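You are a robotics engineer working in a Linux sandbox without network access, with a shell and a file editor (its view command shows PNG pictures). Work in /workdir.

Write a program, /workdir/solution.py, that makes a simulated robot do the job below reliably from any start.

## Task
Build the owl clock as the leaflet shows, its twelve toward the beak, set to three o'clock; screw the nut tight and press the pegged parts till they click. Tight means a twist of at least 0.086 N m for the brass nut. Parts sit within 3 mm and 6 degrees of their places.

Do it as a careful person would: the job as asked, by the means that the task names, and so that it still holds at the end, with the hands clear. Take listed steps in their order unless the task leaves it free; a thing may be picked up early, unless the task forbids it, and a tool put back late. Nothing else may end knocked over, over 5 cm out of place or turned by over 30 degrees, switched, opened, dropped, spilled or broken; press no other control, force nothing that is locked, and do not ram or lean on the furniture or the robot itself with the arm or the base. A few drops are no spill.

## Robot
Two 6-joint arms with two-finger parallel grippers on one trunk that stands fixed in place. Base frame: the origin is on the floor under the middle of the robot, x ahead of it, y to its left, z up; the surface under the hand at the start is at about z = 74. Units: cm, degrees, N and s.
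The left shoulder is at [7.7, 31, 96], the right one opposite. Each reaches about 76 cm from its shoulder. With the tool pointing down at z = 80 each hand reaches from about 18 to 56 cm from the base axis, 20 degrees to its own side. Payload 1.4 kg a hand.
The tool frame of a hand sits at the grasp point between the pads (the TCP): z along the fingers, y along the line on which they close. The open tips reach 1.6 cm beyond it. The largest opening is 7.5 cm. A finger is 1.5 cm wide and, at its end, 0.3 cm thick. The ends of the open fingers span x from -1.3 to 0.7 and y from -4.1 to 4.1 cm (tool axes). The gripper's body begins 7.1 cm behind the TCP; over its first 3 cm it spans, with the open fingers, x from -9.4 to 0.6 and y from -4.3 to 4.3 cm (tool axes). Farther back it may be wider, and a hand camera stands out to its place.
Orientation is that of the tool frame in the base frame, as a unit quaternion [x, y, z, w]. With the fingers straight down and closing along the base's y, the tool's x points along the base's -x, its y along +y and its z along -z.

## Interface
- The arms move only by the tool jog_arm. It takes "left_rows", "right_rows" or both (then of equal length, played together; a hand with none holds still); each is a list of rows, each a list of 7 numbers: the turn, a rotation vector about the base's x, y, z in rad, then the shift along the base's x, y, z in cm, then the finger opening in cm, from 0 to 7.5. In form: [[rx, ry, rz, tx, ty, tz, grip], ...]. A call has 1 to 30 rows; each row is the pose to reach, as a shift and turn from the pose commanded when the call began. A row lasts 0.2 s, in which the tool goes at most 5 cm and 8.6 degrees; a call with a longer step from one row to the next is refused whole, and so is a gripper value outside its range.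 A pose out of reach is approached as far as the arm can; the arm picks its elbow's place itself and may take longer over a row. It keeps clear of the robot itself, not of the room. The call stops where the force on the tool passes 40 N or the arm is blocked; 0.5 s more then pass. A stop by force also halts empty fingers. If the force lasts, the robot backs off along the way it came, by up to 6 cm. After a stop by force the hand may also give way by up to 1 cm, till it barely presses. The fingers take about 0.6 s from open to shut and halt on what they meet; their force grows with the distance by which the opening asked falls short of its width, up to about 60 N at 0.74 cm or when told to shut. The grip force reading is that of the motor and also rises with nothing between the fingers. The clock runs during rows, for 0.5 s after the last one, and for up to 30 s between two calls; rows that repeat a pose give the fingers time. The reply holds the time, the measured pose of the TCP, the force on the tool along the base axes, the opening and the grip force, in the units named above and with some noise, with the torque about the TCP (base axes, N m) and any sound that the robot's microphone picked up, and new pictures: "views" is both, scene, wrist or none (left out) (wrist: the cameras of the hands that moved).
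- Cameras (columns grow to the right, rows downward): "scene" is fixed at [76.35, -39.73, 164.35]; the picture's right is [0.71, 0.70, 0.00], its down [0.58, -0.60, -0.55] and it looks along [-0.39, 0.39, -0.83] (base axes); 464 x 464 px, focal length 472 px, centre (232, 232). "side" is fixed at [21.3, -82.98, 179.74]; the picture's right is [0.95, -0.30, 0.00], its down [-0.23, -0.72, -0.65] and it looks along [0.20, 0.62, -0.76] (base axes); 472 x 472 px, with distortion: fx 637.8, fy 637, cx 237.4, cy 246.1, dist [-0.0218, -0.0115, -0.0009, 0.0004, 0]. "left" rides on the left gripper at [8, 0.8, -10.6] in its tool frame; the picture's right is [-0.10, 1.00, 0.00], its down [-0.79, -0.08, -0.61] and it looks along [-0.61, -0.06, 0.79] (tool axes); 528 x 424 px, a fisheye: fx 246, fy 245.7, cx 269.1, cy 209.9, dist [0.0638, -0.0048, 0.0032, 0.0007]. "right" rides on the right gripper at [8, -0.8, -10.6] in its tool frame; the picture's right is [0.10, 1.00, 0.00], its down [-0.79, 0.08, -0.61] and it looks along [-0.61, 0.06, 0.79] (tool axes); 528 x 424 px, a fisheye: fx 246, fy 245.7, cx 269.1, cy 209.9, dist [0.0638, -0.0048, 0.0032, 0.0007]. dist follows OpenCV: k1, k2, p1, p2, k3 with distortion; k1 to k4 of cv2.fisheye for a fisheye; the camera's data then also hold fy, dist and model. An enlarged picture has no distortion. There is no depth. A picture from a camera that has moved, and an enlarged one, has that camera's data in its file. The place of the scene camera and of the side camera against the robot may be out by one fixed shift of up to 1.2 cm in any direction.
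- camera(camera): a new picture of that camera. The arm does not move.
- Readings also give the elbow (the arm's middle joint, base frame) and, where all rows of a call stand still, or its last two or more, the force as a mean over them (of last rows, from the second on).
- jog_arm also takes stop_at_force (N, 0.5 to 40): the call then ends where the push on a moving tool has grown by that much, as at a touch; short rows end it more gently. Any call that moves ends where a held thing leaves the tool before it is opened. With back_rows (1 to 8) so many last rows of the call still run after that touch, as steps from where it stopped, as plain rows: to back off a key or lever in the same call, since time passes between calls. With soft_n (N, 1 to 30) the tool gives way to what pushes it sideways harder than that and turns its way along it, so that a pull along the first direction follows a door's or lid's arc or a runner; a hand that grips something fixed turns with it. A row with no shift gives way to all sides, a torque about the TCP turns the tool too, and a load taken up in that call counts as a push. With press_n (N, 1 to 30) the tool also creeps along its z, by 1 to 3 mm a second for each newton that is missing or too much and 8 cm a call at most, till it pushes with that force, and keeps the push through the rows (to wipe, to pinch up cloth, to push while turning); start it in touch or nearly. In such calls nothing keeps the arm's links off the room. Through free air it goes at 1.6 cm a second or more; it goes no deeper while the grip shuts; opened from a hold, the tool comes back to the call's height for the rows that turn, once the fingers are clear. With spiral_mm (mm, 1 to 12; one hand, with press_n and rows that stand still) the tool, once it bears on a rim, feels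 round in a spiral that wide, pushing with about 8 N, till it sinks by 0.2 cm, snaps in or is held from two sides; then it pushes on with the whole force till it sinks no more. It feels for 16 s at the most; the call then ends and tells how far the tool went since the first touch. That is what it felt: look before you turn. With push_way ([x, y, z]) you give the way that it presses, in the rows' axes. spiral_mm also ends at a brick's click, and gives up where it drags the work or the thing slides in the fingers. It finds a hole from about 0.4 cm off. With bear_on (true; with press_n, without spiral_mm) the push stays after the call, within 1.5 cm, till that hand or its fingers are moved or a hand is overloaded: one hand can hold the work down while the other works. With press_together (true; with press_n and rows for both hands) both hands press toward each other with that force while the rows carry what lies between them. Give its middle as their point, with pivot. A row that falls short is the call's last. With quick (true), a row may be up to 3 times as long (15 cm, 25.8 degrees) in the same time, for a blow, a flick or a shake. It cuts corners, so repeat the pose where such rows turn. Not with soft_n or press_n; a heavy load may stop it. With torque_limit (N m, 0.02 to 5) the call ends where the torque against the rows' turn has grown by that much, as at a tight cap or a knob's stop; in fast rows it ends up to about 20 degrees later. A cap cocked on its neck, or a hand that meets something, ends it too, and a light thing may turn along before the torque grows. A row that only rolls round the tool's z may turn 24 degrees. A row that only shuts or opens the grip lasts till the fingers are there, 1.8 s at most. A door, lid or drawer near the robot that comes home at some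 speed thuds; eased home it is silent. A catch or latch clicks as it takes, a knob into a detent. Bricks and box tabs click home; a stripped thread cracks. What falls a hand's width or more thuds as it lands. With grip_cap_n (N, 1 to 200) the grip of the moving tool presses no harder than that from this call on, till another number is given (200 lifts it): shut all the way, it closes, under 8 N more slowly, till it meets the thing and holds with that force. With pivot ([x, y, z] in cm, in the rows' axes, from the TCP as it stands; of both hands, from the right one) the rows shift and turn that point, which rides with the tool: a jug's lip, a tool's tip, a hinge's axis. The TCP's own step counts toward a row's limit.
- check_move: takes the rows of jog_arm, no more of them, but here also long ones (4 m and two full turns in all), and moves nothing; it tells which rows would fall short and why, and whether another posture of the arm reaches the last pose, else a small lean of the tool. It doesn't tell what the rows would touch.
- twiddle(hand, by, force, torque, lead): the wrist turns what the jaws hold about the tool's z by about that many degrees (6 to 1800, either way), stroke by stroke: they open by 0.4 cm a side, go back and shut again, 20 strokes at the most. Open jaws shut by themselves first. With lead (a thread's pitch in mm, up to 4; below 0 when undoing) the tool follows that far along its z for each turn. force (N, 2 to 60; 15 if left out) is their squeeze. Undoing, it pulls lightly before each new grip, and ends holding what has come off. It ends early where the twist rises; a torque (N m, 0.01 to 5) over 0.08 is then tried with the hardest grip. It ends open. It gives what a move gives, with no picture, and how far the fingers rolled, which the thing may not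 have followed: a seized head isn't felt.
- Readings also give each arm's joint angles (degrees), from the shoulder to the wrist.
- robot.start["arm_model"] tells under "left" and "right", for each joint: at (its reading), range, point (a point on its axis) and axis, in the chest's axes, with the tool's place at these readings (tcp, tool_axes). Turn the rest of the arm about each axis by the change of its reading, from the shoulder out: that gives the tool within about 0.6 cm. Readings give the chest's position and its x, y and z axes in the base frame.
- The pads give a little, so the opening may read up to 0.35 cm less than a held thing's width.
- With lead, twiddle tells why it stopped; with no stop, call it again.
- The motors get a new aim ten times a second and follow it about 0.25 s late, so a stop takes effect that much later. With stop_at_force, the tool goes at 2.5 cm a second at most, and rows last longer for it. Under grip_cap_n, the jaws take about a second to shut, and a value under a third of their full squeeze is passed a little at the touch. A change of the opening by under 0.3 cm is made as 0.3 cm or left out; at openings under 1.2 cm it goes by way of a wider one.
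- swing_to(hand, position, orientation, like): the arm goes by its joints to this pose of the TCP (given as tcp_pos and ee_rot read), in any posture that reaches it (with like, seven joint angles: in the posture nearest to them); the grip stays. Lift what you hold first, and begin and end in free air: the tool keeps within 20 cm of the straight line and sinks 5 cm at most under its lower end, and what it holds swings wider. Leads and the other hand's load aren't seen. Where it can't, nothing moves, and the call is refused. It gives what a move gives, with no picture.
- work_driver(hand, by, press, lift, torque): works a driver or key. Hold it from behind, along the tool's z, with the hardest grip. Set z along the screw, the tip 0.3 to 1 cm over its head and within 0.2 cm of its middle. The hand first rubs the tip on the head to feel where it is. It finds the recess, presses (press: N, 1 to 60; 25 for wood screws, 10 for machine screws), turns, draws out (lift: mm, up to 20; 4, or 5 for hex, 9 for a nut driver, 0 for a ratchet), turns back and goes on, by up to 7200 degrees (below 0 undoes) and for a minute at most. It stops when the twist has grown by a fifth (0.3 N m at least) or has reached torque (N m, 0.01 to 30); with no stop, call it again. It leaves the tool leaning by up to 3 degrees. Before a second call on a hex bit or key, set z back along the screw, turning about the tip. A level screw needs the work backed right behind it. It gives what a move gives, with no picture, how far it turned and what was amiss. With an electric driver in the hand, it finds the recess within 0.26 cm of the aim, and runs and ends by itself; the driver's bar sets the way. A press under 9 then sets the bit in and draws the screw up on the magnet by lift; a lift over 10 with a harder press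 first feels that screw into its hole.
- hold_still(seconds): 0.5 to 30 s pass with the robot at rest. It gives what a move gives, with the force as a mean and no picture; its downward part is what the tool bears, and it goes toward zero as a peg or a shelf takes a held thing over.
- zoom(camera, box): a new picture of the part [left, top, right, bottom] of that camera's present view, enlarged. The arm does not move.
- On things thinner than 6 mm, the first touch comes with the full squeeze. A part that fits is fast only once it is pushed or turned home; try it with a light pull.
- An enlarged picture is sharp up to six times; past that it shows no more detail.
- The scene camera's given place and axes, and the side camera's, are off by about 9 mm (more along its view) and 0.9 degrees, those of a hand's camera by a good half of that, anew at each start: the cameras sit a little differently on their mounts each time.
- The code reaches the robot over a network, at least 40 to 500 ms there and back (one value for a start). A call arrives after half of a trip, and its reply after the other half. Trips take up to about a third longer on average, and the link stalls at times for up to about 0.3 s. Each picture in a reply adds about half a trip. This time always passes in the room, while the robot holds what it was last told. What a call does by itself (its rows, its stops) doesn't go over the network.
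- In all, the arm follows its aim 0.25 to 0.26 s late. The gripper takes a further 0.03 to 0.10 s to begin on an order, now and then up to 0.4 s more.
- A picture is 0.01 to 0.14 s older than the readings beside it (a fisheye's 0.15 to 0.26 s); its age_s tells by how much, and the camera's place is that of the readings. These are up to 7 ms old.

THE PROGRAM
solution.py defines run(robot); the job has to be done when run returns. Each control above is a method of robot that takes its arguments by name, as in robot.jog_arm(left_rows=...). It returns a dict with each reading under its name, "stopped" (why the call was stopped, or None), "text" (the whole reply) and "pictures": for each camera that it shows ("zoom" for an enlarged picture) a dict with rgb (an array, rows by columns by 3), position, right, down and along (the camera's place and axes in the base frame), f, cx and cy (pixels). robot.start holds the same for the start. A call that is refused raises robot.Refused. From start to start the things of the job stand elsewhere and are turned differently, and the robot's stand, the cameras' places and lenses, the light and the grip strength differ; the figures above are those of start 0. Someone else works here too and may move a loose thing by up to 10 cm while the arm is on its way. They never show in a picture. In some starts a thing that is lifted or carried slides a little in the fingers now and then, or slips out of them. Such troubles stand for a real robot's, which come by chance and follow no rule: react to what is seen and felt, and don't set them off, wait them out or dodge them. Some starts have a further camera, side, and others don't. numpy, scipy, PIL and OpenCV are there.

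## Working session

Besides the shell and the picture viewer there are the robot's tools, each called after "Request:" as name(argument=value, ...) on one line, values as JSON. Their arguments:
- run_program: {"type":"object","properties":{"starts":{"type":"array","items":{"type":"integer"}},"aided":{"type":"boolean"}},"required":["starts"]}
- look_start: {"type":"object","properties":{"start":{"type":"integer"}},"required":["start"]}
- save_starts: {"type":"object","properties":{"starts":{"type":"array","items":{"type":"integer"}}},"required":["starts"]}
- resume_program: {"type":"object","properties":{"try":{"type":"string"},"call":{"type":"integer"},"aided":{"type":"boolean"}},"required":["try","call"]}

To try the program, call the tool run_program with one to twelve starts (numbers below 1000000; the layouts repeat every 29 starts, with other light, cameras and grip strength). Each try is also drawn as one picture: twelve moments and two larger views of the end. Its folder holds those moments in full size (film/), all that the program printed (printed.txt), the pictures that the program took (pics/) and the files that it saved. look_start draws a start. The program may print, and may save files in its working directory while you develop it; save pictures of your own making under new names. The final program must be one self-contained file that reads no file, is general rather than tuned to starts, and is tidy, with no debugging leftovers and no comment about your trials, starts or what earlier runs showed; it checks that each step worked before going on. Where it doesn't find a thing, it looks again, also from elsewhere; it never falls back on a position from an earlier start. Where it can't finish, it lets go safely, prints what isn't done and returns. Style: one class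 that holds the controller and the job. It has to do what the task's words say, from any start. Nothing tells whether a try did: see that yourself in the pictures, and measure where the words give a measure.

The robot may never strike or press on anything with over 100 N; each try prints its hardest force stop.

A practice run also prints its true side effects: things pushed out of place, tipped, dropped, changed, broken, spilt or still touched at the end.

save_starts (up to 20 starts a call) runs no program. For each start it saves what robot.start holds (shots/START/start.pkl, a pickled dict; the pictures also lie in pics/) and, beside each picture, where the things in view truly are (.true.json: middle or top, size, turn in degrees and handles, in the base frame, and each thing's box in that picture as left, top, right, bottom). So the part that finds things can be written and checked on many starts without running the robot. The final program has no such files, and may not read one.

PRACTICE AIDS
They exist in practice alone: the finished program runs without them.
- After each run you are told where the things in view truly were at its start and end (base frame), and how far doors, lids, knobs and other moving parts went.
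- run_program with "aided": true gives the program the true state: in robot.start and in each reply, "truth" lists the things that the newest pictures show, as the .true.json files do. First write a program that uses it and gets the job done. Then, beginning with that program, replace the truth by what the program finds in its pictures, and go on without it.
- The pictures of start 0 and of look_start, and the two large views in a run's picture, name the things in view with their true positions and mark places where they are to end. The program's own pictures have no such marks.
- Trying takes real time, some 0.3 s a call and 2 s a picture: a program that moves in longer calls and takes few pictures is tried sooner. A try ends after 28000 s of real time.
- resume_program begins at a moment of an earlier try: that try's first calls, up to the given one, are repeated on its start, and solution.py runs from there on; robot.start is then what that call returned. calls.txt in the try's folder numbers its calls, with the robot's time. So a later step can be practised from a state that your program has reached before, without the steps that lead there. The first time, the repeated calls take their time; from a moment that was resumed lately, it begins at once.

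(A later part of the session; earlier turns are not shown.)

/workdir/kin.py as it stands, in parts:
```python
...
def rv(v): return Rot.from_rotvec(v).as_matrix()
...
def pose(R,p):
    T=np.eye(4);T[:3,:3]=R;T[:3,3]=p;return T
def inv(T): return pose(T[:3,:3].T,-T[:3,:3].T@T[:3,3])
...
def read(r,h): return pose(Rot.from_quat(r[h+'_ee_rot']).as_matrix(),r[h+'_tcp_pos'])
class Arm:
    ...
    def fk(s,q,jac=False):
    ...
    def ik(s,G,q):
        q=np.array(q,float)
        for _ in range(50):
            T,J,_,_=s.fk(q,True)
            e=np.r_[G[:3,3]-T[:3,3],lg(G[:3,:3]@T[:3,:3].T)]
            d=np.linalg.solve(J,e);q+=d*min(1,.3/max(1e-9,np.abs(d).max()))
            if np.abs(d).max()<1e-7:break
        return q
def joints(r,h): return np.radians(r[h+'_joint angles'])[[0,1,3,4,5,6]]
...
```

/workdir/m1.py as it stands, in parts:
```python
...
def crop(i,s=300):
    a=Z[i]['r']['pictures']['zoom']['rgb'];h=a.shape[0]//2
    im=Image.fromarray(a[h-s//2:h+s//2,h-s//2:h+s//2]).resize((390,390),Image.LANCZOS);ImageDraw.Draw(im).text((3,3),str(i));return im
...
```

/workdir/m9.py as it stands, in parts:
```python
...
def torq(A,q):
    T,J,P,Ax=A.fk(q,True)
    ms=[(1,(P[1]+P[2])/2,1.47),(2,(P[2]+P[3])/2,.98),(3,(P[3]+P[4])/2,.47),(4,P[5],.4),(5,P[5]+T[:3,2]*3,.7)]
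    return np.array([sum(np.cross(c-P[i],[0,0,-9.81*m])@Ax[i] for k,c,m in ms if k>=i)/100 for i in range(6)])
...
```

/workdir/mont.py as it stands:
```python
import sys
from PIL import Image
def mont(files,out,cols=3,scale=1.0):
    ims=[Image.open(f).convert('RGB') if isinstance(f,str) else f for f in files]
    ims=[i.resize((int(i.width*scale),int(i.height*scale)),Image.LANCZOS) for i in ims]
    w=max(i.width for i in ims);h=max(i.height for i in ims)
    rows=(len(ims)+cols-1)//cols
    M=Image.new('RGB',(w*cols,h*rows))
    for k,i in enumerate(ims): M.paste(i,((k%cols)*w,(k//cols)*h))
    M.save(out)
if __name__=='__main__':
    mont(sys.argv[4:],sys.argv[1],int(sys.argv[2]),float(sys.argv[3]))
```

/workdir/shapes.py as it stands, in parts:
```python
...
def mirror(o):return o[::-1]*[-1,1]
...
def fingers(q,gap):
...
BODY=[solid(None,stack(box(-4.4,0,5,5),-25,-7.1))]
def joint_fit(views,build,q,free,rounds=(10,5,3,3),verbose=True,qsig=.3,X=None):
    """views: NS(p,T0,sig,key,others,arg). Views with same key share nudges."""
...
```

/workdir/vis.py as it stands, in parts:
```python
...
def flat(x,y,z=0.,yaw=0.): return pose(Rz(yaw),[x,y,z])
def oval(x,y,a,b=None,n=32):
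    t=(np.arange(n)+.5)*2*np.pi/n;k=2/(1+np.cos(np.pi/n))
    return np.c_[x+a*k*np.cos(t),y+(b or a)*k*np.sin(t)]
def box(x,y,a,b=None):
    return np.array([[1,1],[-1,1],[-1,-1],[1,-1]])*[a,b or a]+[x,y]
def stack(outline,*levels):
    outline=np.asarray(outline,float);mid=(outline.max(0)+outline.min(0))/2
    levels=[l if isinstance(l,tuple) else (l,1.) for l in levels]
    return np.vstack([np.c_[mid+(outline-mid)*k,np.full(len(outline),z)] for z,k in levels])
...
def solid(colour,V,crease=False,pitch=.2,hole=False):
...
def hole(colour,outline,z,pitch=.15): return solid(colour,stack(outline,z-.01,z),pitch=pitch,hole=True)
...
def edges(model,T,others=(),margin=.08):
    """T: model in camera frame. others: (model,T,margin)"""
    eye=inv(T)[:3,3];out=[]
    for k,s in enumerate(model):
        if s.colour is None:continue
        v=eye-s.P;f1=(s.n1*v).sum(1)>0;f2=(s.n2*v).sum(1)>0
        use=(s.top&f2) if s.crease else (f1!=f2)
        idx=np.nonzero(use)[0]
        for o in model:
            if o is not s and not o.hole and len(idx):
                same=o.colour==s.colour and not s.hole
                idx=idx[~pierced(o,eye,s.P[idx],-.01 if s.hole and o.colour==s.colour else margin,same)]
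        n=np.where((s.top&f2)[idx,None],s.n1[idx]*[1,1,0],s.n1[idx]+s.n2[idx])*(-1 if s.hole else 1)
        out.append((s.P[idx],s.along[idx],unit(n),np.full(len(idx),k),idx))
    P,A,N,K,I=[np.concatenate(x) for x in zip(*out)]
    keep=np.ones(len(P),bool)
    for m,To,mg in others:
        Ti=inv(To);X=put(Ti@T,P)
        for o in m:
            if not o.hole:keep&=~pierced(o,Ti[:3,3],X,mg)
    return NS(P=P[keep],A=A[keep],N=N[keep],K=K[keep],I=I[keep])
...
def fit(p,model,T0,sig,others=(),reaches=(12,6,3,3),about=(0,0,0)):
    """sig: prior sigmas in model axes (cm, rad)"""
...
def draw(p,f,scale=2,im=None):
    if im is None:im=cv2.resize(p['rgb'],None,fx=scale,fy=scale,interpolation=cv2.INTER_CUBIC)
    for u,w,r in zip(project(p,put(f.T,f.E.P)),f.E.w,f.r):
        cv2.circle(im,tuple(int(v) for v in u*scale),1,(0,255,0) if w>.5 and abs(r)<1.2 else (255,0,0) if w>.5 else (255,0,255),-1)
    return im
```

```bash
cd /workdir; python3 - <<'EOF'
s=open('vis.py').read()
s=s.replace("        use=(s.top&f2) if s.crease else (f1!=f2)\n","""        use=(s.top&f2) if s.crease else (f1!=f2)
        if getattr(s,'waist',False):use=(s.top&f1&f2)|((s.n1[:,2]<-.999)&~f1&~f2)
        if getattr(s,'both',False):use|=f1!=f2
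""")
s=s.replace("n=np.where((s.top&f2)[idx,None],s.n1[idx]*[1,1,0],s.n1[idx]+s.n2[idx])","n=np.where((s.top&f2|s.hole)[idx,None],(s.n1[idx]+s.n2[idx])*[1,1,0],s.n1[idx]+s.n2[idx])")
s=s.replace("if o is not s and not o.hole and len(idx):","if o is not s and not o.hole and not getattr(o,'clear',False) and len(idx):")
s=s.replace("-.01 if s.hole and o.colour==s.colour else margin","-.02 if s.hole else margin")
open('vis.py','w').write(s)
EOF
cat >> shapes.py <<'EOF'
def flag(s,**k):vars(s).update(k);return s
def both(*o):return np.vstack([x for a in o for x in(a,mirror(a))])
def part(kind,q):
    g=NS(**q);O=lambda r,n=32:oval(0,0,r,n=n)
    if kind=='wing':return [solid('navy',stack(np.vstack([oval(0,g.y1,g.a1,g.b1),oval(0,g.y2,g.a2,g.b2),oval(0,g.y3,g.r3,n=12)]),0,g.h))]+[hole('light',oval(0,y,g.r,n=12),g.h) for y in(1.9,-1.9)]
    if kind=='foot':return [solid('orange',stack(both(oval(g.x1,g.y1,g.r1,n=12),oval(g.x2,g.y2,g.r1,n=12)),0,g.h),pitch=.12)]+[solid('orange',stack(oval(x*g.tx,g.ty,g.tr,n=20),0,g.th)) for x in(-1,0,1)]+[hole('light',box(0,0,g.r),g.h)]
    if kind=='beak':return [solid('yellow',stack(both(oval(g.x1,g.y1,g.r1,n=12),oval(0,g.y2,g.r1,n=12)),0,g.h),pitch=.1),hole('light',box(0,0,g.r),g.h)]
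    if kind=='eye':return [solid('white',stack(O(g.R,48),0,g.h),crease=True),hole('white',O(g.r,16),g.h)]
    if kind=='pupil':return [solid('dark',stack(O(g.R),0,g.h1,(g.h2,.55),(g.h,.1)),pitch=.12)]
    if kind=='movement':return [solid('dark',stack(box(0,0,g.a),0,g.h)),solid('white',stack(box(0,g.a+g.tl,g.tw,g.tl),g.t0,g.t1),crease=True),
        solid('brass',stack(O(g.r1,16),g.h,g.h1a,(g.h1,g.k1)),pitch=.1),solid('light',stack(O(g.r2,12),g.h1,g.h2a,(g.h2,g.k2)),pitch=.1),solid('brass',stack(O(g.r3,12),g.h2,g.h3a,(g.h3,g.k3)),pitch=.1)]
    if kind=='face':return [flag(solid('orange',stack(O(g.R,64),0,g.h1,(g.h,g.k)),pitch=.4),clear=True),flag(solid('orange',stack(O(g.Ri,64),g.d,g.hi),pitch=.4,hole=True),waist=True),
        flag(solid('red',stack([[0,g.y1],[g.tw,g.y0],[-g.tw,g.y0]],g.d,g.d+.01),pitch=.1,crease=True),clear=True),hole('white',O(g.r,16),g.d)]
    if kind=='nut':return [solid('brass',stack(O(g.R),(0,g.k0),g.h1,(g.h,g.k)),pitch=.12)]
    if kind=='cap':return [solid('brass',stack(O(g.R),0,g.h1,(g.h,g.k)),pitch=.1)]
    c='dark' if kind=='hour' else 'red'
    return [solid(c,stack(O(g.R),0,g.h1,(g.h,.93)),pitch=.1),solid(c,stack(both(np.array([[g.w0,.5],[g.w1,g.y1],[.02,g.y2]])),0,g.t),pitch=.12),hole('light',O(g.r,12),g.h)]
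PQ=dict(wing=dict(y1=1.9,a1=1.8,b1=2.2,y2=-1.,a2=1.72,b2=2.,y3=-5.4,r3=.3,h=.9,r=.34),
foot=dict(x1=1.,y1=.85,r1=.25,x2=1.5,y2=-.8,h=.9,tx=1.24,ty=-1.2,tr=.6,th=.85,r=.39),
beak=dict(x1=1.16,y1=.7,r1=.2,y2=-1.72,h=1.2,r=.39),eye=dict(R=2.5,h=.9,r=.43),pupil=dict(R=1.2,h1=1.1,h2=1.3,h=1.4),
movement=dict(a=2.6,h=1.6,tl=.7,tw=.8,t0=.3,t1=.8,r1=.45,h1a=2.9,h1=3.,k1=.85,r2=.26,h2a=3.7,h2=3.9,k2=.8,r3=.15,h3a=5.05,h3=5.2,k3=.6),
face=dict(R=6.1,h1=1.3,h=1.4,k=.98,Ri=5.55,d=.4,hi=1.35,y0=1.9,y1=2.9,tw=.55,r=.5),nut=dict(R=1.2,k0=.98,h1=.6,h=.8,k=.92),cap=dict(R=.65,h1=.7,h=1.1,k=.6),
hour=dict(R=.75,h1=.74,h=.8,w0=.38,w1=.55,y1=2.25,y2=3.5,t=.2,r=.3),minute=dict(R=.75,h1=.74,h=.8,w0=.28,w1=.42,y1=3.85,y2=5.1,t=.2,r=.19))
NAMES={'owl wing':'wing','owl foot':'foot','owl beak':'beak','eye disc':'eye','owl pupil':'pupil','clock movement':'movement','clock face':'face','brass nut':'nut','centre cap':'cap','hour hand':'hour','minute hand':'minute','owl board':'board'}
MID=dict(wing=-.8,foot=-.35,beak=-.5,movement=.7,hour=1.38,minute=2.17,board=3.95)
def truepose(t):
    k=NAMES[t['name']];return flat(t['centre'][0],t['centre'][1],t['foot_top_z'][0],t['yaw']-(90 if k=='hour' else 0))@flat(0,-MID.get(k,0))
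EOF
cat > m11.py <<'EOF'
from shapes import *
from PIL import Image
from mont import mont
st,log=pickle.load(open('runs/007_start0/log.pkl','rb'))
_,log5=pickle.load(open('runs/005_start0/log.pkl','rb'))
FQ,MOUNT=pickle.load(open('tmp/fing.pkl','rb'));cams=pickle.load(open('tmp/cams.pkl','rb'))
exec(open('m9.py').read().split('def torq')[1].split('for h in')[0].join(['def torq','']))
CAL=dict(left=np.array([[-0.19,-0.3,-0.15,0.04,-0.05,-4.32],[-0.4,0.79,-1.22,1.66,1.39,0.2],[0,-0.03,0.23,0.45,-0.46,0],[-0.24,-0.11,-0.01,-0.03,-0.12,-0.04]]).ravel(),
right=np.array([[-0.21,-0.2,-0.06,0.03,0.12,-2.66],[0.85,-0.39,-0.59,-0.6,2.58,-0.12],[0,0.05,0.17,0.38,0.29,0],[-0.23,-0.08,-0.01,-0.03,-0.15,0.01]]).ravel())
def truecam(l):
    h=l['cam'];A=Arm(st,h);s=l['state'];y=CAL[h];q0=joints(s,h);qr=A.ik(read(s,h),q0);qc=A.ik(l['cmd'][h],q0)
    return A.fk(qr+np.radians(y[6:12]+y[12:18]*torq(A,qr)+y[18:24]*np.tanh(np.degrees(qc-qr)/.3)))@pose(rv(np.radians(y[3:6])),y[:3])@MOUNT[h]
hand=fingers(FQ,7.5)+BODY;L=[];OUT={}
for name,k in NAMES.items():
    if k=='board':continue
    V=[];m=part(k,PQ[k])
    for l in log+log5:
        if l['tag']!=name or 't' not in l:continue
        p=l['r']['pictures']['zoom'];fixed=l['cam'] in cams
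        C=cams[l['cam']] if fixed else truecam(l);oth=[] if fixed else [(hand,inv(MOUNT[l['cam']]),.2)]
        T=inv(C)@truepose(l['t']);rz=1e-4 if k in('eye','pupil','nut','cap') else .02
        fs=[fit(p,m,T@flat(dx,dy),[.5,.5,.01,1e-4,1e-4,rz],oth,(30,20,10,6,4)) for dx,dy in([(0,0)] if fixed else [(0,0),(.4,0),(-.4,0),(0,.4),(0,-.4)])];f=max(fs,key=lambda f:f.count)
        V.append(NS(p=p,T0=f.T,sig=[.3,.3,.1 if fixed else .15,.002,.002,rz] ,key=len(V),others=oth,arg=0))
    print(k,len(V));fix=dict(wing=['h'],foot=['h'],beak=['h'],eye=['h'],pupil=['h'],movement=['h3'],face=['h'],nut=['h'],cap=['h'],hour=['h'],minute=['h'])[k]
    q,X=joint_fit(V,lambda q,a:part(k,q),PQ[k],[f for f in PQ[k] if f not in fix],(14,8,5,4),qsig=.15,verbose=False)
    q,X=joint_fit(V,lambda q,a:part(k,q),q,[f for f in PQ[k] if f not in fix],(3,),qsig=.15,X=X);OUT[k]=q
    v=V[1];im=draw(v.p,v,1.5);u=v.E.u*1.5;c=(u.max(0)+u.min(0))/2;s=max(150,np.ptp(u,axis=0).max()/2+15)
    L.append(Image.fromarray(im).crop((*(c-s).astype(int),*(c+s).astype(int))).resize((390,390),Image.LANCZOS))
mont(L,'tmp/a.png',4);pickle.dump(OUT,open('tmp/parts.pkl','wb'))
EOF
time python3 m11.py
```

```text
wing 10
3 1767 med 0.094 inl 0.988
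{'y1': 1.696, 'a1': 1.794, 'b1': 2.4, 'y2': -0.843, 'a2': 1.734, 'b2': 2.716, 'y3': -5.403, 'r3': 0.289, 'h': 0.9, 'r': 0.336}
foot 10
3 1225 med 0.153 inl 0.978
{'x1': 0.973, 'y1': 0.807, 'r1': 0.287, 'x2': 1.482, 'y2': -0.806, 'h': 0.9, 'tx': 1.245, 'ty': -1.196, 'tr': 0.587, 'th': 0.831, 'r': 0.392}
beak 5
3 700 med 0.161 inl 0.961
{'x1': 1.186, 'y1': 0.703, 'r1': 0.178, 'y2': -1.756, 'h': 1.2, 'r': 0.391}
eye 10
3 1280 med 0.141 inl 0.889
{'R': 2.588, 'h': 0.9, 'r': 0.425}
pupil 5
3 380 med 0.146 inl 0.876
{'R': 1.187, 'h1': 0.92, 'h2': 1.3, 'h': 1.4}
movement 5
3 1065 med 0.241 inl 0.815
{'a': 2.55, 'h': 1.529, 'tl': 0.694, 'tw': 0.774, 't0': 0.3, 't1': 0.943, 'r1': 0.488, 'h1a': 2.633, 'h1': 2.858, 'k1': 0.835, 'r2': 0.29, 'h2a': 3.596, 'h2': 3.723, 'k2': 0.85, 'r3': 0.174, 'h3a': 5.03, 'h3': 5.2, 'k3': 0.602}
face 5
3 1637 med 0.18 inl 0.958
{'R': 6.102, 'h1': 1.25, 'h': 1.4, 'k': 0.976, 'Ri': 5.508, 'd': 0.399, 'hi': 1.261, 'y0': 2.23, 'y1': 3.195, 'tw': 0.572, 'r': 0.547}
nut 5
3 274 med 0.246 inl 0.843
{'R': 1.195, 'k0': 0.932, 'h1': 0.522, 'h': 0.8, 'k': 0.932}
cap 5
3 231 med 0.151 inl 0.931
{'R': 0.642, 'h1': 0.691, 'h': 1.1, 'k': 0.623}
hour 5
3 683 med 0.123 inl 0.996
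{'R': 0.786, 'h1': 0.741, 'h': 0.8, 'w0': 0.393, 'w1': 0.56, 'y1': 2.294, 'y2': 3.471, 't': 0.258, 'r': 0.299}
minute 5
3 757 med 0.122 inl 0.985
{'R': 0.787, 'h1': 0.736, 'h': 0.8, 'w0': 0.299, 'w1': 0.423, 'y1': 3.789, 'y2': 4.967, 't': 0.246, 'r': 0.197}
real	0m10.176s
user	0m9.516s
sys	0m0.706s
```

View /workdir/tmp/a.png

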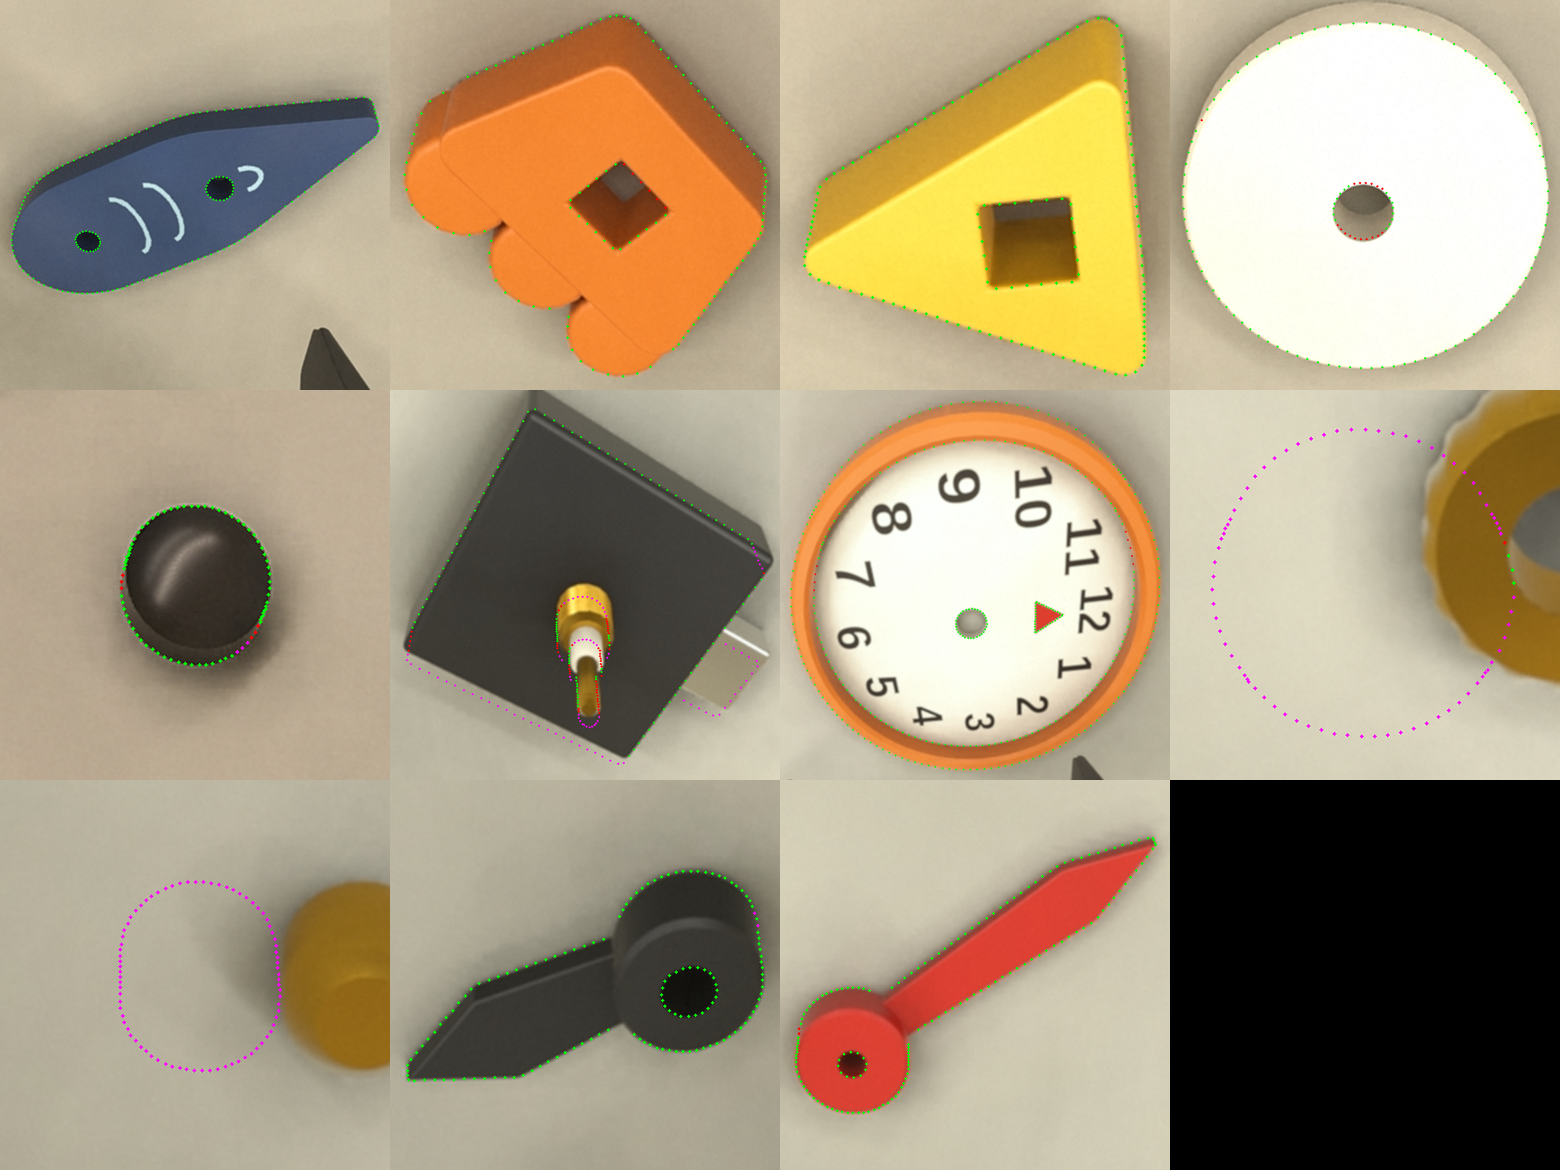

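```bash
cd /workdir && ls && cat kin.py && cat vis.py
```

```text
__pycache__
kin.py
m1.py
m10.py
m11.py
m2.py
m3.py
m4.py
m5.py
m6.py
m7.py
m8.py
m9.py
mont.py
pics
runs
shapes.py
shots
solution.py
start0
tmp
vis.py
import numpy as np, pickle
from scipy.spatial.transform import Rotation as Rot
np.set_printoptions(precision=3,suppress=True,linewidth=170)
def rv(v): return Rot.from_rotvec(v).as_matrix()
def lg(R): return Rot.from_matrix(R).as_rotvec()
def pose(R,p):
    T=np.eye(4);T[:3,:3]=R;T[:3,3]=p;return T
def inv(T): return pose(T[:3,:3].T,-T[:3,:3].T@T[:3,3])
def Rz(d): return rv([0,0,np.radians(d)])
def Ry(d): return rv([0,np.radians(d),0])
def Rx(d): return rv([np.radians(d),0,0])
DOWN=np.diag([-1.,1,-1])
def tool(p,yaw=0,lean=0,side=0): return pose(Rz(yaw)@Ry(-lean)@Rx(side)@DOWN,p)
def read(r,h): return pose(Rot.from_quat(r[h+'_ee_rot']).as_matrix(),r[h+'_tcp_pos'])
class Arm:
    def __init__(s,start,h):
        m=start['arm_model'][h];k=[0,1,3,4,5,6]
        s.at=np.radians(m['at'])[k];s.rng=np.radians(m['range'])[k]
        s.pt=np.array(m['point'])[k]+[0,0,96];a=np.array(m['axis'])[k];s.ax=a/np.linalg.norm(a,axis=1)[:,None]
        s.E=pose(Rot.from_matrix(np.array(m['tool_axes']).T).as_matrix(),np.array(m['tcp'])+[0,0,96])
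    def fk(s,q,jac=False):
        T=np.eye(4);P=[];A=[]
        for i in range(6):
            P.append(T[:3,:3]@s.pt[i]+T[:3,3]);A.append(T[:3,:3]@s.ax[i])
            R=rv(s.ax[i]*(q[i]-s.at[i]));T=T@pose(R,s.pt[i]-R@s.pt[i])
        T=T@s.E
        if not jac: return T
        A=np.array(A);P=np.array(P)
        return T,np.vstack([np.cross(A,T[:3,3]-P).T,A.T]),P,A
    def ik(s,G,q):
        q=np.array(q,float)
        for _ in range(50):
            T,J,_,_=s.fk(q,True)
            e=np.r_[G[:3,3]-T[:3,3],lg(G[:3,:3]@T[:3,:3].T)]
            d=np.linalg.solve(J,e);q+=d*min(1,.3/max(1e-9,np.abs(d).max()))
            if np.abs(d).max()<1e-7:break
        return q
def joints(r,h): return np.radians(r[h+'_joint angles'])[[0,1,3,4,5,6]]
class Dev:
    def __init__(s,robot):
        s.r=robot;s.last=robot.start;s.log=[]
        s.cmd={h:read(robot.start,h) for h in('left','right')};s.grip={h:robot.start[h+'_finger_gap'] for h in s.cmd}
    def keep(s,tag,r,**k):
        if 'left_tcp_pos' in r: s.last=r
        s.log.append(dict(tag=tag,r=r,cmd={h:s.cmd[h].copy() for h in s.cmd},state={k:v for k,v in s.last.items() if k not in('pictures','truth')},**k));return r
    def move(s,h,G,grip=None,step=3.,hold=0,tag='move',**kw):
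        C=s.cmd[h];w=lg(G[:3,:3]@C[:3,:3].T);d=G[:3,3]-C[:3,3]
        if grip is not None:s.grip[h]=grip
        n=max(1,int(np.ceil(max(np.linalg.norm(d)/step,np.degrees(np.linalg.norm(w))/8))))
        rows=[[*map(float,w*k/n),*map(float,d*k/n),float(s.grip[h])] for k in range(1,n+1)]
        rows+=[rows[-1]]*hold
        r=s.r.jog_arm(**{h+'_rows':rows},**kw);s.cmd[h]=G.copy()
        if r['stopped']:print('STOPPED',r['stopped'])
        return s.keep(tag,r,hand=h)
    def swing(s,h,G,tag='swing'):
        r=s.r.swing_to(hand=h,position=[float(x) for x in G[:3,3]],orientation=[float(x) for x in Rot.from_matrix(G[:3,:3]).as_quat()]);s.cmd[h]=G.copy()
        return s.keep(tag,r,hand=h)
    def zoom(s,cam,box,tag='zoom'): return s.keep(tag,s.r.zoom(camera=cam,box=[int(b) for b in box]),cam=cam,box=box)
    def cam(s,cam,tag='cam'): return s.keep(tag,s.r.camera(camera=cam),cam=cam)
    def err(s,h):
        T=read(s.last,h);return np.r_[T[:3,3]-s.cmd[h][:3,3],np.degrees(lg(T[:3,:3]@s.cmd[h][:3,:3].T))]
    def save(s,n='log.pkl'): pickle.dump((s.r.start,s.log),open(n,'wb'))
def jmove(d,h,q,grip=None,hold=0,tag='jmove',**kw):
    A=Arm(d.r.start,h);C=d.cmd[h];q0=A.ik(C,joints(d.last,h))
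    if grip is not None:d.grip[h]=grip
    n=1
    while True:
        Ts=[A.fk(q0+(q-q0)*k/n) for k in range(n+1)]
        if all(np.linalg.norm(a[:3,3]-b[:3,3])<4.5 and np.linalg.norm(lg(a[:3,:3]@b[:3,:3].T))<.14 for a,b in zip(Ts,Ts[1:])):break
        n+=1
    Ts=Ts[1:]+[Ts[-1]]*hold
    while Ts:
        C=d.cmd[h];ch,Ts=Ts[:30],Ts[30:]
        rows=[[*map(float,lg(T[:3,:3]@C[:3,:3].T)),*map(float,T[:3,3]-C[:3,3]),float(d.grip[h])] for T in ch]
        r=d.r.jog_arm(**{h+'_rows':rows},**kw);d.cmd[h]=ch[-1]
        if r['stopped']:print('STOPPED',r['stopped'])
        d.keep(tag,r,hand=h)
    return r
def fish(p,v):
    v=np.asarray(v,float);r=np.hypot(v[...,0],v[...,1])+1e-9;th=np.arctan2(r,v[...,2]);k=p['dist']
    td=th*(1+k[0]*th**2+k[1]*th**4+k[2]*th**6+k[3]*th**8)
    return np.stack([p['cx']+p['f']*td*v[...,0]/r,p['cy']+p['fy']*td*v[...,1]/r],-1)
def camT(p): return pose(Rot.from_matrix(np.array([p['right'],p['down'],p['along']]).T).as_matrix(),p['position'])
def reachable(A,G,q0=None,m=3):
    az=np.arctan2(G[1,3]-A.pt[0][1],G[0,3]-6)*A.ax[0][2]
    yaw=np.arctan2(-G[0,1],G[1,1])
    q=A.ik(G,[az,.7,1.4,1.,1.57,0]);q=(q+np.pi)%(2*np.pi)-np.pi
    ok=np.abs(A.fk(q)-G).max()<1e-3 and (q>A.rng[:,0]+np.radians(m)).all() and (q<A.rng[:,1]-np.radians(m)).all() and q[2]<np.radians(160)
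    return q if ok else None
from kin import *
import cv2
from types import SimpleNamespace as NS
from scipy.spatial import ConvexHull
def unit(v): return v/(np.linalg.norm(v,axis=-1,keepdims=True)+1e-12)
def put(T,X): return np.asarray(X,float)@T[:3,:3].T+T[:3,3]
def flat(x,y,z=0.,yaw=0.): return pose(Rz(yaw),[x,y,z])
def oval(x,y,a,b=None,n=32):
    t=(np.arange(n)+.5)*2*np.pi/n;k=2/(1+np.cos(np.pi/n))
    return np.c_[x+a*k*np.cos(t),y+(b or a)*k*np.sin(t)]
def box(x,y,a,b=None):
    return np.array([[1,1],[-1,1],[-1,-1],[1,-1]])*[a,b or a]+[x,y]
def stack(outline,*levels):
    outline=np.asarray(outline,float);mid=(outline.max(0)+outline.min(0))/2
    levels=[l if isinstance(l,tuple) else (l,1.) for l in levels]
    return np.vstack([np.c_[mid+(outline-mid)*k,np.full(len(outline),z)] for z,k in levels])
LAZY=[False]
def solid(colour,V,crease=False,pitch=.2,hole=False):
    V=np.asarray(V,float)
    if LAZY[0]:return NS(V=V)
    h=ConvexHull(V);N=h.equations[:,:3]
    f=np.repeat(np.arange(len(N)),3);k=np.tile(np.arange(3),len(N));g=h.neighbors[f,k]
    keep=(f<g)&((N[f]*N[g]).sum(1)<.999999);f,k,g=f[keep],k[keep],g[keep]
    a,b=h.simplices[f,(k+1)%3],h.simplices[f,(k+2)%3]
    swap=N[f,2]>N[g,2];f,g=np.where(swap,g,f),np.where(swap,f,g)
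    cnt=np.ceil(np.linalg.norm(V[b]-V[a],axis=1)/pitch).astype(int).clip(1);i=np.repeat(np.arange(len(a)),cnt)
    fr=(np.concatenate([np.arange(c) for c in cnt])+.5)/cnt[i]
    c=(V.max(0)+V.min(0))/2;eq=np.unique(h.equations.round(6),axis=0)
    return NS(colour=colour,V=V,P=V[a][i]+(V[b]-V[a])[i]*fr[:,None],along=unit(V[b]-V[a])[i],n1=N[f][i],n2=N[g][i],top=N[g][i,2]>.999,crease=crease or hole,hole=hole,
              N=eq[:,:3],D=-eq[:,3],mid=c,radius=np.linalg.norm(V-c,axis=1).max(),a=a[i],b=b[i],fr=fr)
def hole(colour,outline,z,pitch=.15): return solid(colour,stack(outline,z-.01,z),pitch=pitch,hole=True)
def pierced(s,eye,X,margin,beyond=False):
    """which rays eye->X pass through the solid"""
    d=X-eye;L=np.linalg.norm(d,axis=1);u=d/L[:,None]
    near=np.linalg.norm(np.cross(u,s.mid-eye),axis=1)<s.radius+max(margin,0)*2
    out=np.zeros(len(X),bool)
    if not near.any():return out
    rate=u[near]@s.N.T;t=(s.D+margin-s.N@eye)/np.where(np.abs(rate)<1e-9,1e-9,rate)
    t0=np.where(rate<0,t,0).max(1);t1=np.where(rate>=0,t,1e9).min(1)
    out[near]=(t0<t1)&(beyond|(t0<L[near]-2.5*max(margin,0)-.02))
    return out
def edges(model,T,others=(),margin=.08):
    """T: model in camera frame. others: (model,T,margin)"""
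    eye=inv(T)[:3,3];out=[]
    for k,s in enumerate(model):
        if s.colour is None:continue
        v=eye-s.P;f1=(s.n1*v).sum(1)>0;f2=(s.n2*v).sum(1)>0
        use=(s.top&f2) if s.crease else (f1!=f2)
        if getattr(s,'waist',False):use=(s.top&f1&f2)|((s.n1[:,2]<-.999)&~f1&~f2)
        if getattr(s,'both',False):use|=f1!=f2
        idx=np.nonzero(use)[0]
        for o in model:
            if o is not s and not o.hole and not getattr(o,'clear',False) and len(idx):
                same=o.colour==s.colour and not s.hole
                idx=idx[~pierced(o,eye,s.P[idx],-.02 if s.hole else margin,same)]
        n=np.where((s.top&f2|s.hole)[idx,None],(s.n1[idx]+s.n2[idx])*[1,1,0],s.n1[idx]+s.n2[idx])*(-1 if s.hole else 1)
        out.append((s.P[idx],s.along[idx],unit(n),np.full(len(idx),k),idx))
    P,A,N,K,I=[np.concatenate(x) for x in zip(*out)]
    keep=np.ones(len(P),bool)
    for m,To,mg in others:
        Ti=inv(To);X=put(Ti@T,P)
        for o in m:
            if not o.hole:keep&=~pierced(o,Ti[:3,3],X,mg)
    return NS(P=P[keep],A=A[keep],N=N[keep],K=K[keep],I=I[keep])
def project(p,v):
    if p.get('model')=='fisheye':return fish(p,v)
    z=np.maximum(v[...,2:],1e-3);return v[...,:2]/z*p['f']+[p['cx'],p['cy']]
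def rays(p,u):
    m=(np.asarray(u,float)-[p['cx'],p['cy']])/[p['f'],p.get('fy',p['f'])]
    if p.get('model')!='fisheye':return unit(np.concatenate([m,np.ones_like(m[...,:1])],-1))
    td=np.linalg.norm(m,axis=-1,keepdims=True)+1e-9;th=np.linspace(0,1.7,400);k=p['dist']
    th=np.interp(td,th*(1+k[0]*th**2+k[1]*th**4+k[2]*th**6+k[3]*th**8),th)
    return np.concatenate([m/td*np.sin(th),np.cos(th)],-1)
SHIFT=.5
def sample(img,u):
    u=(u-SHIFT).astype('f4');return cv2.remap(img,u[...,0],u[...,1],cv2.INTER_LINEAR,borderMode=cv2.BORDER_REPLICATE)
def tone(name,c):
    r,g,b=c[...,0],c[...,1],c[...,2]
    if name=='blue':return (b-r)/(r+b+300)*4
    if name in('wood','orange','yellow'):return (r-b)/(r+b+20)*2
    if name=='brass':return (g-b)/(g+b+20)*2
    if name=='red':return (r-g)/(r+g+20)*2
    if name=='dark':return -np.log(c.max(-1)+20)
    if name=='navy':return -np.log(g+20)*1.5
    if name=='white':return np.log(c.min(-1)+20)*2
    if name=='light':return np.log(c.max(-1)+20)
    if name=='brassdark':return -np.log(b+20)
def image(p):
    if 'img' not in p:p['img']=cv2.GaussianBlur(p['rgb'].astype('f4'),(0,0),.7)
    return p['img']
def find_edges(p,model,T,E,reach,least=.15):
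    X=put(T,E.P);u=project(p,X);R=T[:3,:3]
    t=unit(project(p,X+.01*E.A@R.T)-u);n=t[:,::-1]*[1,-1]
    n*=np.where(((project(p,X+.01*E.N@R.T)-u)*n).sum(1)<0,-1,1)[:,None]
    H,W=p['rgb'].shape[:2]
    ok=(u[:,0]>4)&(u[:,0]<W-4)&(u[:,1]>4)&(u[:,1]<H-4)&(X[:,2]>.3*np.linalg.norm(X,axis=1))
    u,t,n=u[ok],t[ok],n[ok];E=NS(**{k:v[ok] for k,v in vars(E).items()})
    if len(u)==0:E.u=u;E.n=n;E.w=E.d=np.zeros(0);return E
    pad=8;s=np.arange(-2*reach-pad,2*reach+pad+1)/2
    line=u[:,None]+s[None,:,None]*n[:,None];img=image(p)
    C=sum(sample(img,line+k*t[:,None]) for k in(-1,0,1))/3
    F=np.zeros(C.shape[:2])
    for k in np.unique(E.K):m=E.K==k;F[m]=tone(model[k].colour,C[m])
    drop=F[:,pad-3:-pad-3]-F[:,pad+3:-pad+3]
    j=(drop*np.exp(-.5*(s[pad:-pad]/(reach*.9))**2)).argmax(1);r=np.arange(len(u));best=drop[r,j];j=j+pad
    way=unit(C[r,j+4]-C[r,j-4]);G=np.zeros(F.shape);G[:,1:-1]=((C[:,2:]-C[:,:-2])*way[:,None]).sum(2)
    G=np.maximum(G,0)**2;d=s[j]
    for _ in range(3):
        w=G*np.exp(-.5*((s-d[:,None])/1.3)**2);d=(w*s).sum(1)/(w.sum(1)+1e-9)
    E.u=u+d[:,None]*n;E.n=n;E.d=d;E.w=np.clip(best/least-1,0,1)
    return E
def nudge(T,x,about):
    R=rv(x[3:]);return T@pose(R,x[:3]+about-R@about)
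def fit(p,model,T0,sig,others=(),reaches=(12,6,3,3),about=(0,0,0)):
    """sig: prior sigmas in model axes (cm, rad)"""
    about=np.array(about,float);x=np.zeros(6);sig=np.array(sig,float)
    for reach in reaches:
        T=nudge(T0,x,about);E=find_edges(p,model,T,edges(model,T,others),reach)
        if len(E.w)<4:return NS(T=T,E=E,score=0,count=0,rms=9,cov=np.diag(sig**2),r=E.w)
        def res(x):return((project(p,put(nudge(T0,x,about),E.P))-E.u)*E.n).sum(1)
        r=res(x);J=np.stack([(res(x+1e-4*e)-r)/1e-4 for e in np.eye(6)],1);dx=np.zeros(6)
        for scale in np.geomspace(reach*.7,max(.5,reach/7),6):
            w=E.w/(1+((r+J@dx)/scale)**2)**2/max(.6,scale)**2
            H=J.T@(J*w[:,None])+np.diag(sig**-2);dx=-np.linalg.solve(H,J.T@(w*r)+x/sig**2)
        x=x+dx
    r=res(x);good=(np.abs(r)<1.2)&(E.w>.5)
    return NS(T=nudge(T0,x,about),E=E,score=good.mean(),count=good.sum(),rms=np.sqrt((r[good]**2).mean()) if good.any() else 9,cov=np.linalg.inv(H),r=r,x=x)
def draw(p,f,scale=2,im=None):
    if im is None:im=cv2.resize(p['rgb'],None,fx=scale,fy=scale,interpolation=cv2.INTER_CUBIC)
    for u,w,r in zip(project(p,put(f.T,f.E.P)),f.E.w,f.r):
        cv2.circle(im,tuple(int(v) for v in u*scale),1,(0,255,0) if w>.5 and abs(r)<1.2 else (255,0,0) if w>.5 else (255,0,255),-1)
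    return im
```

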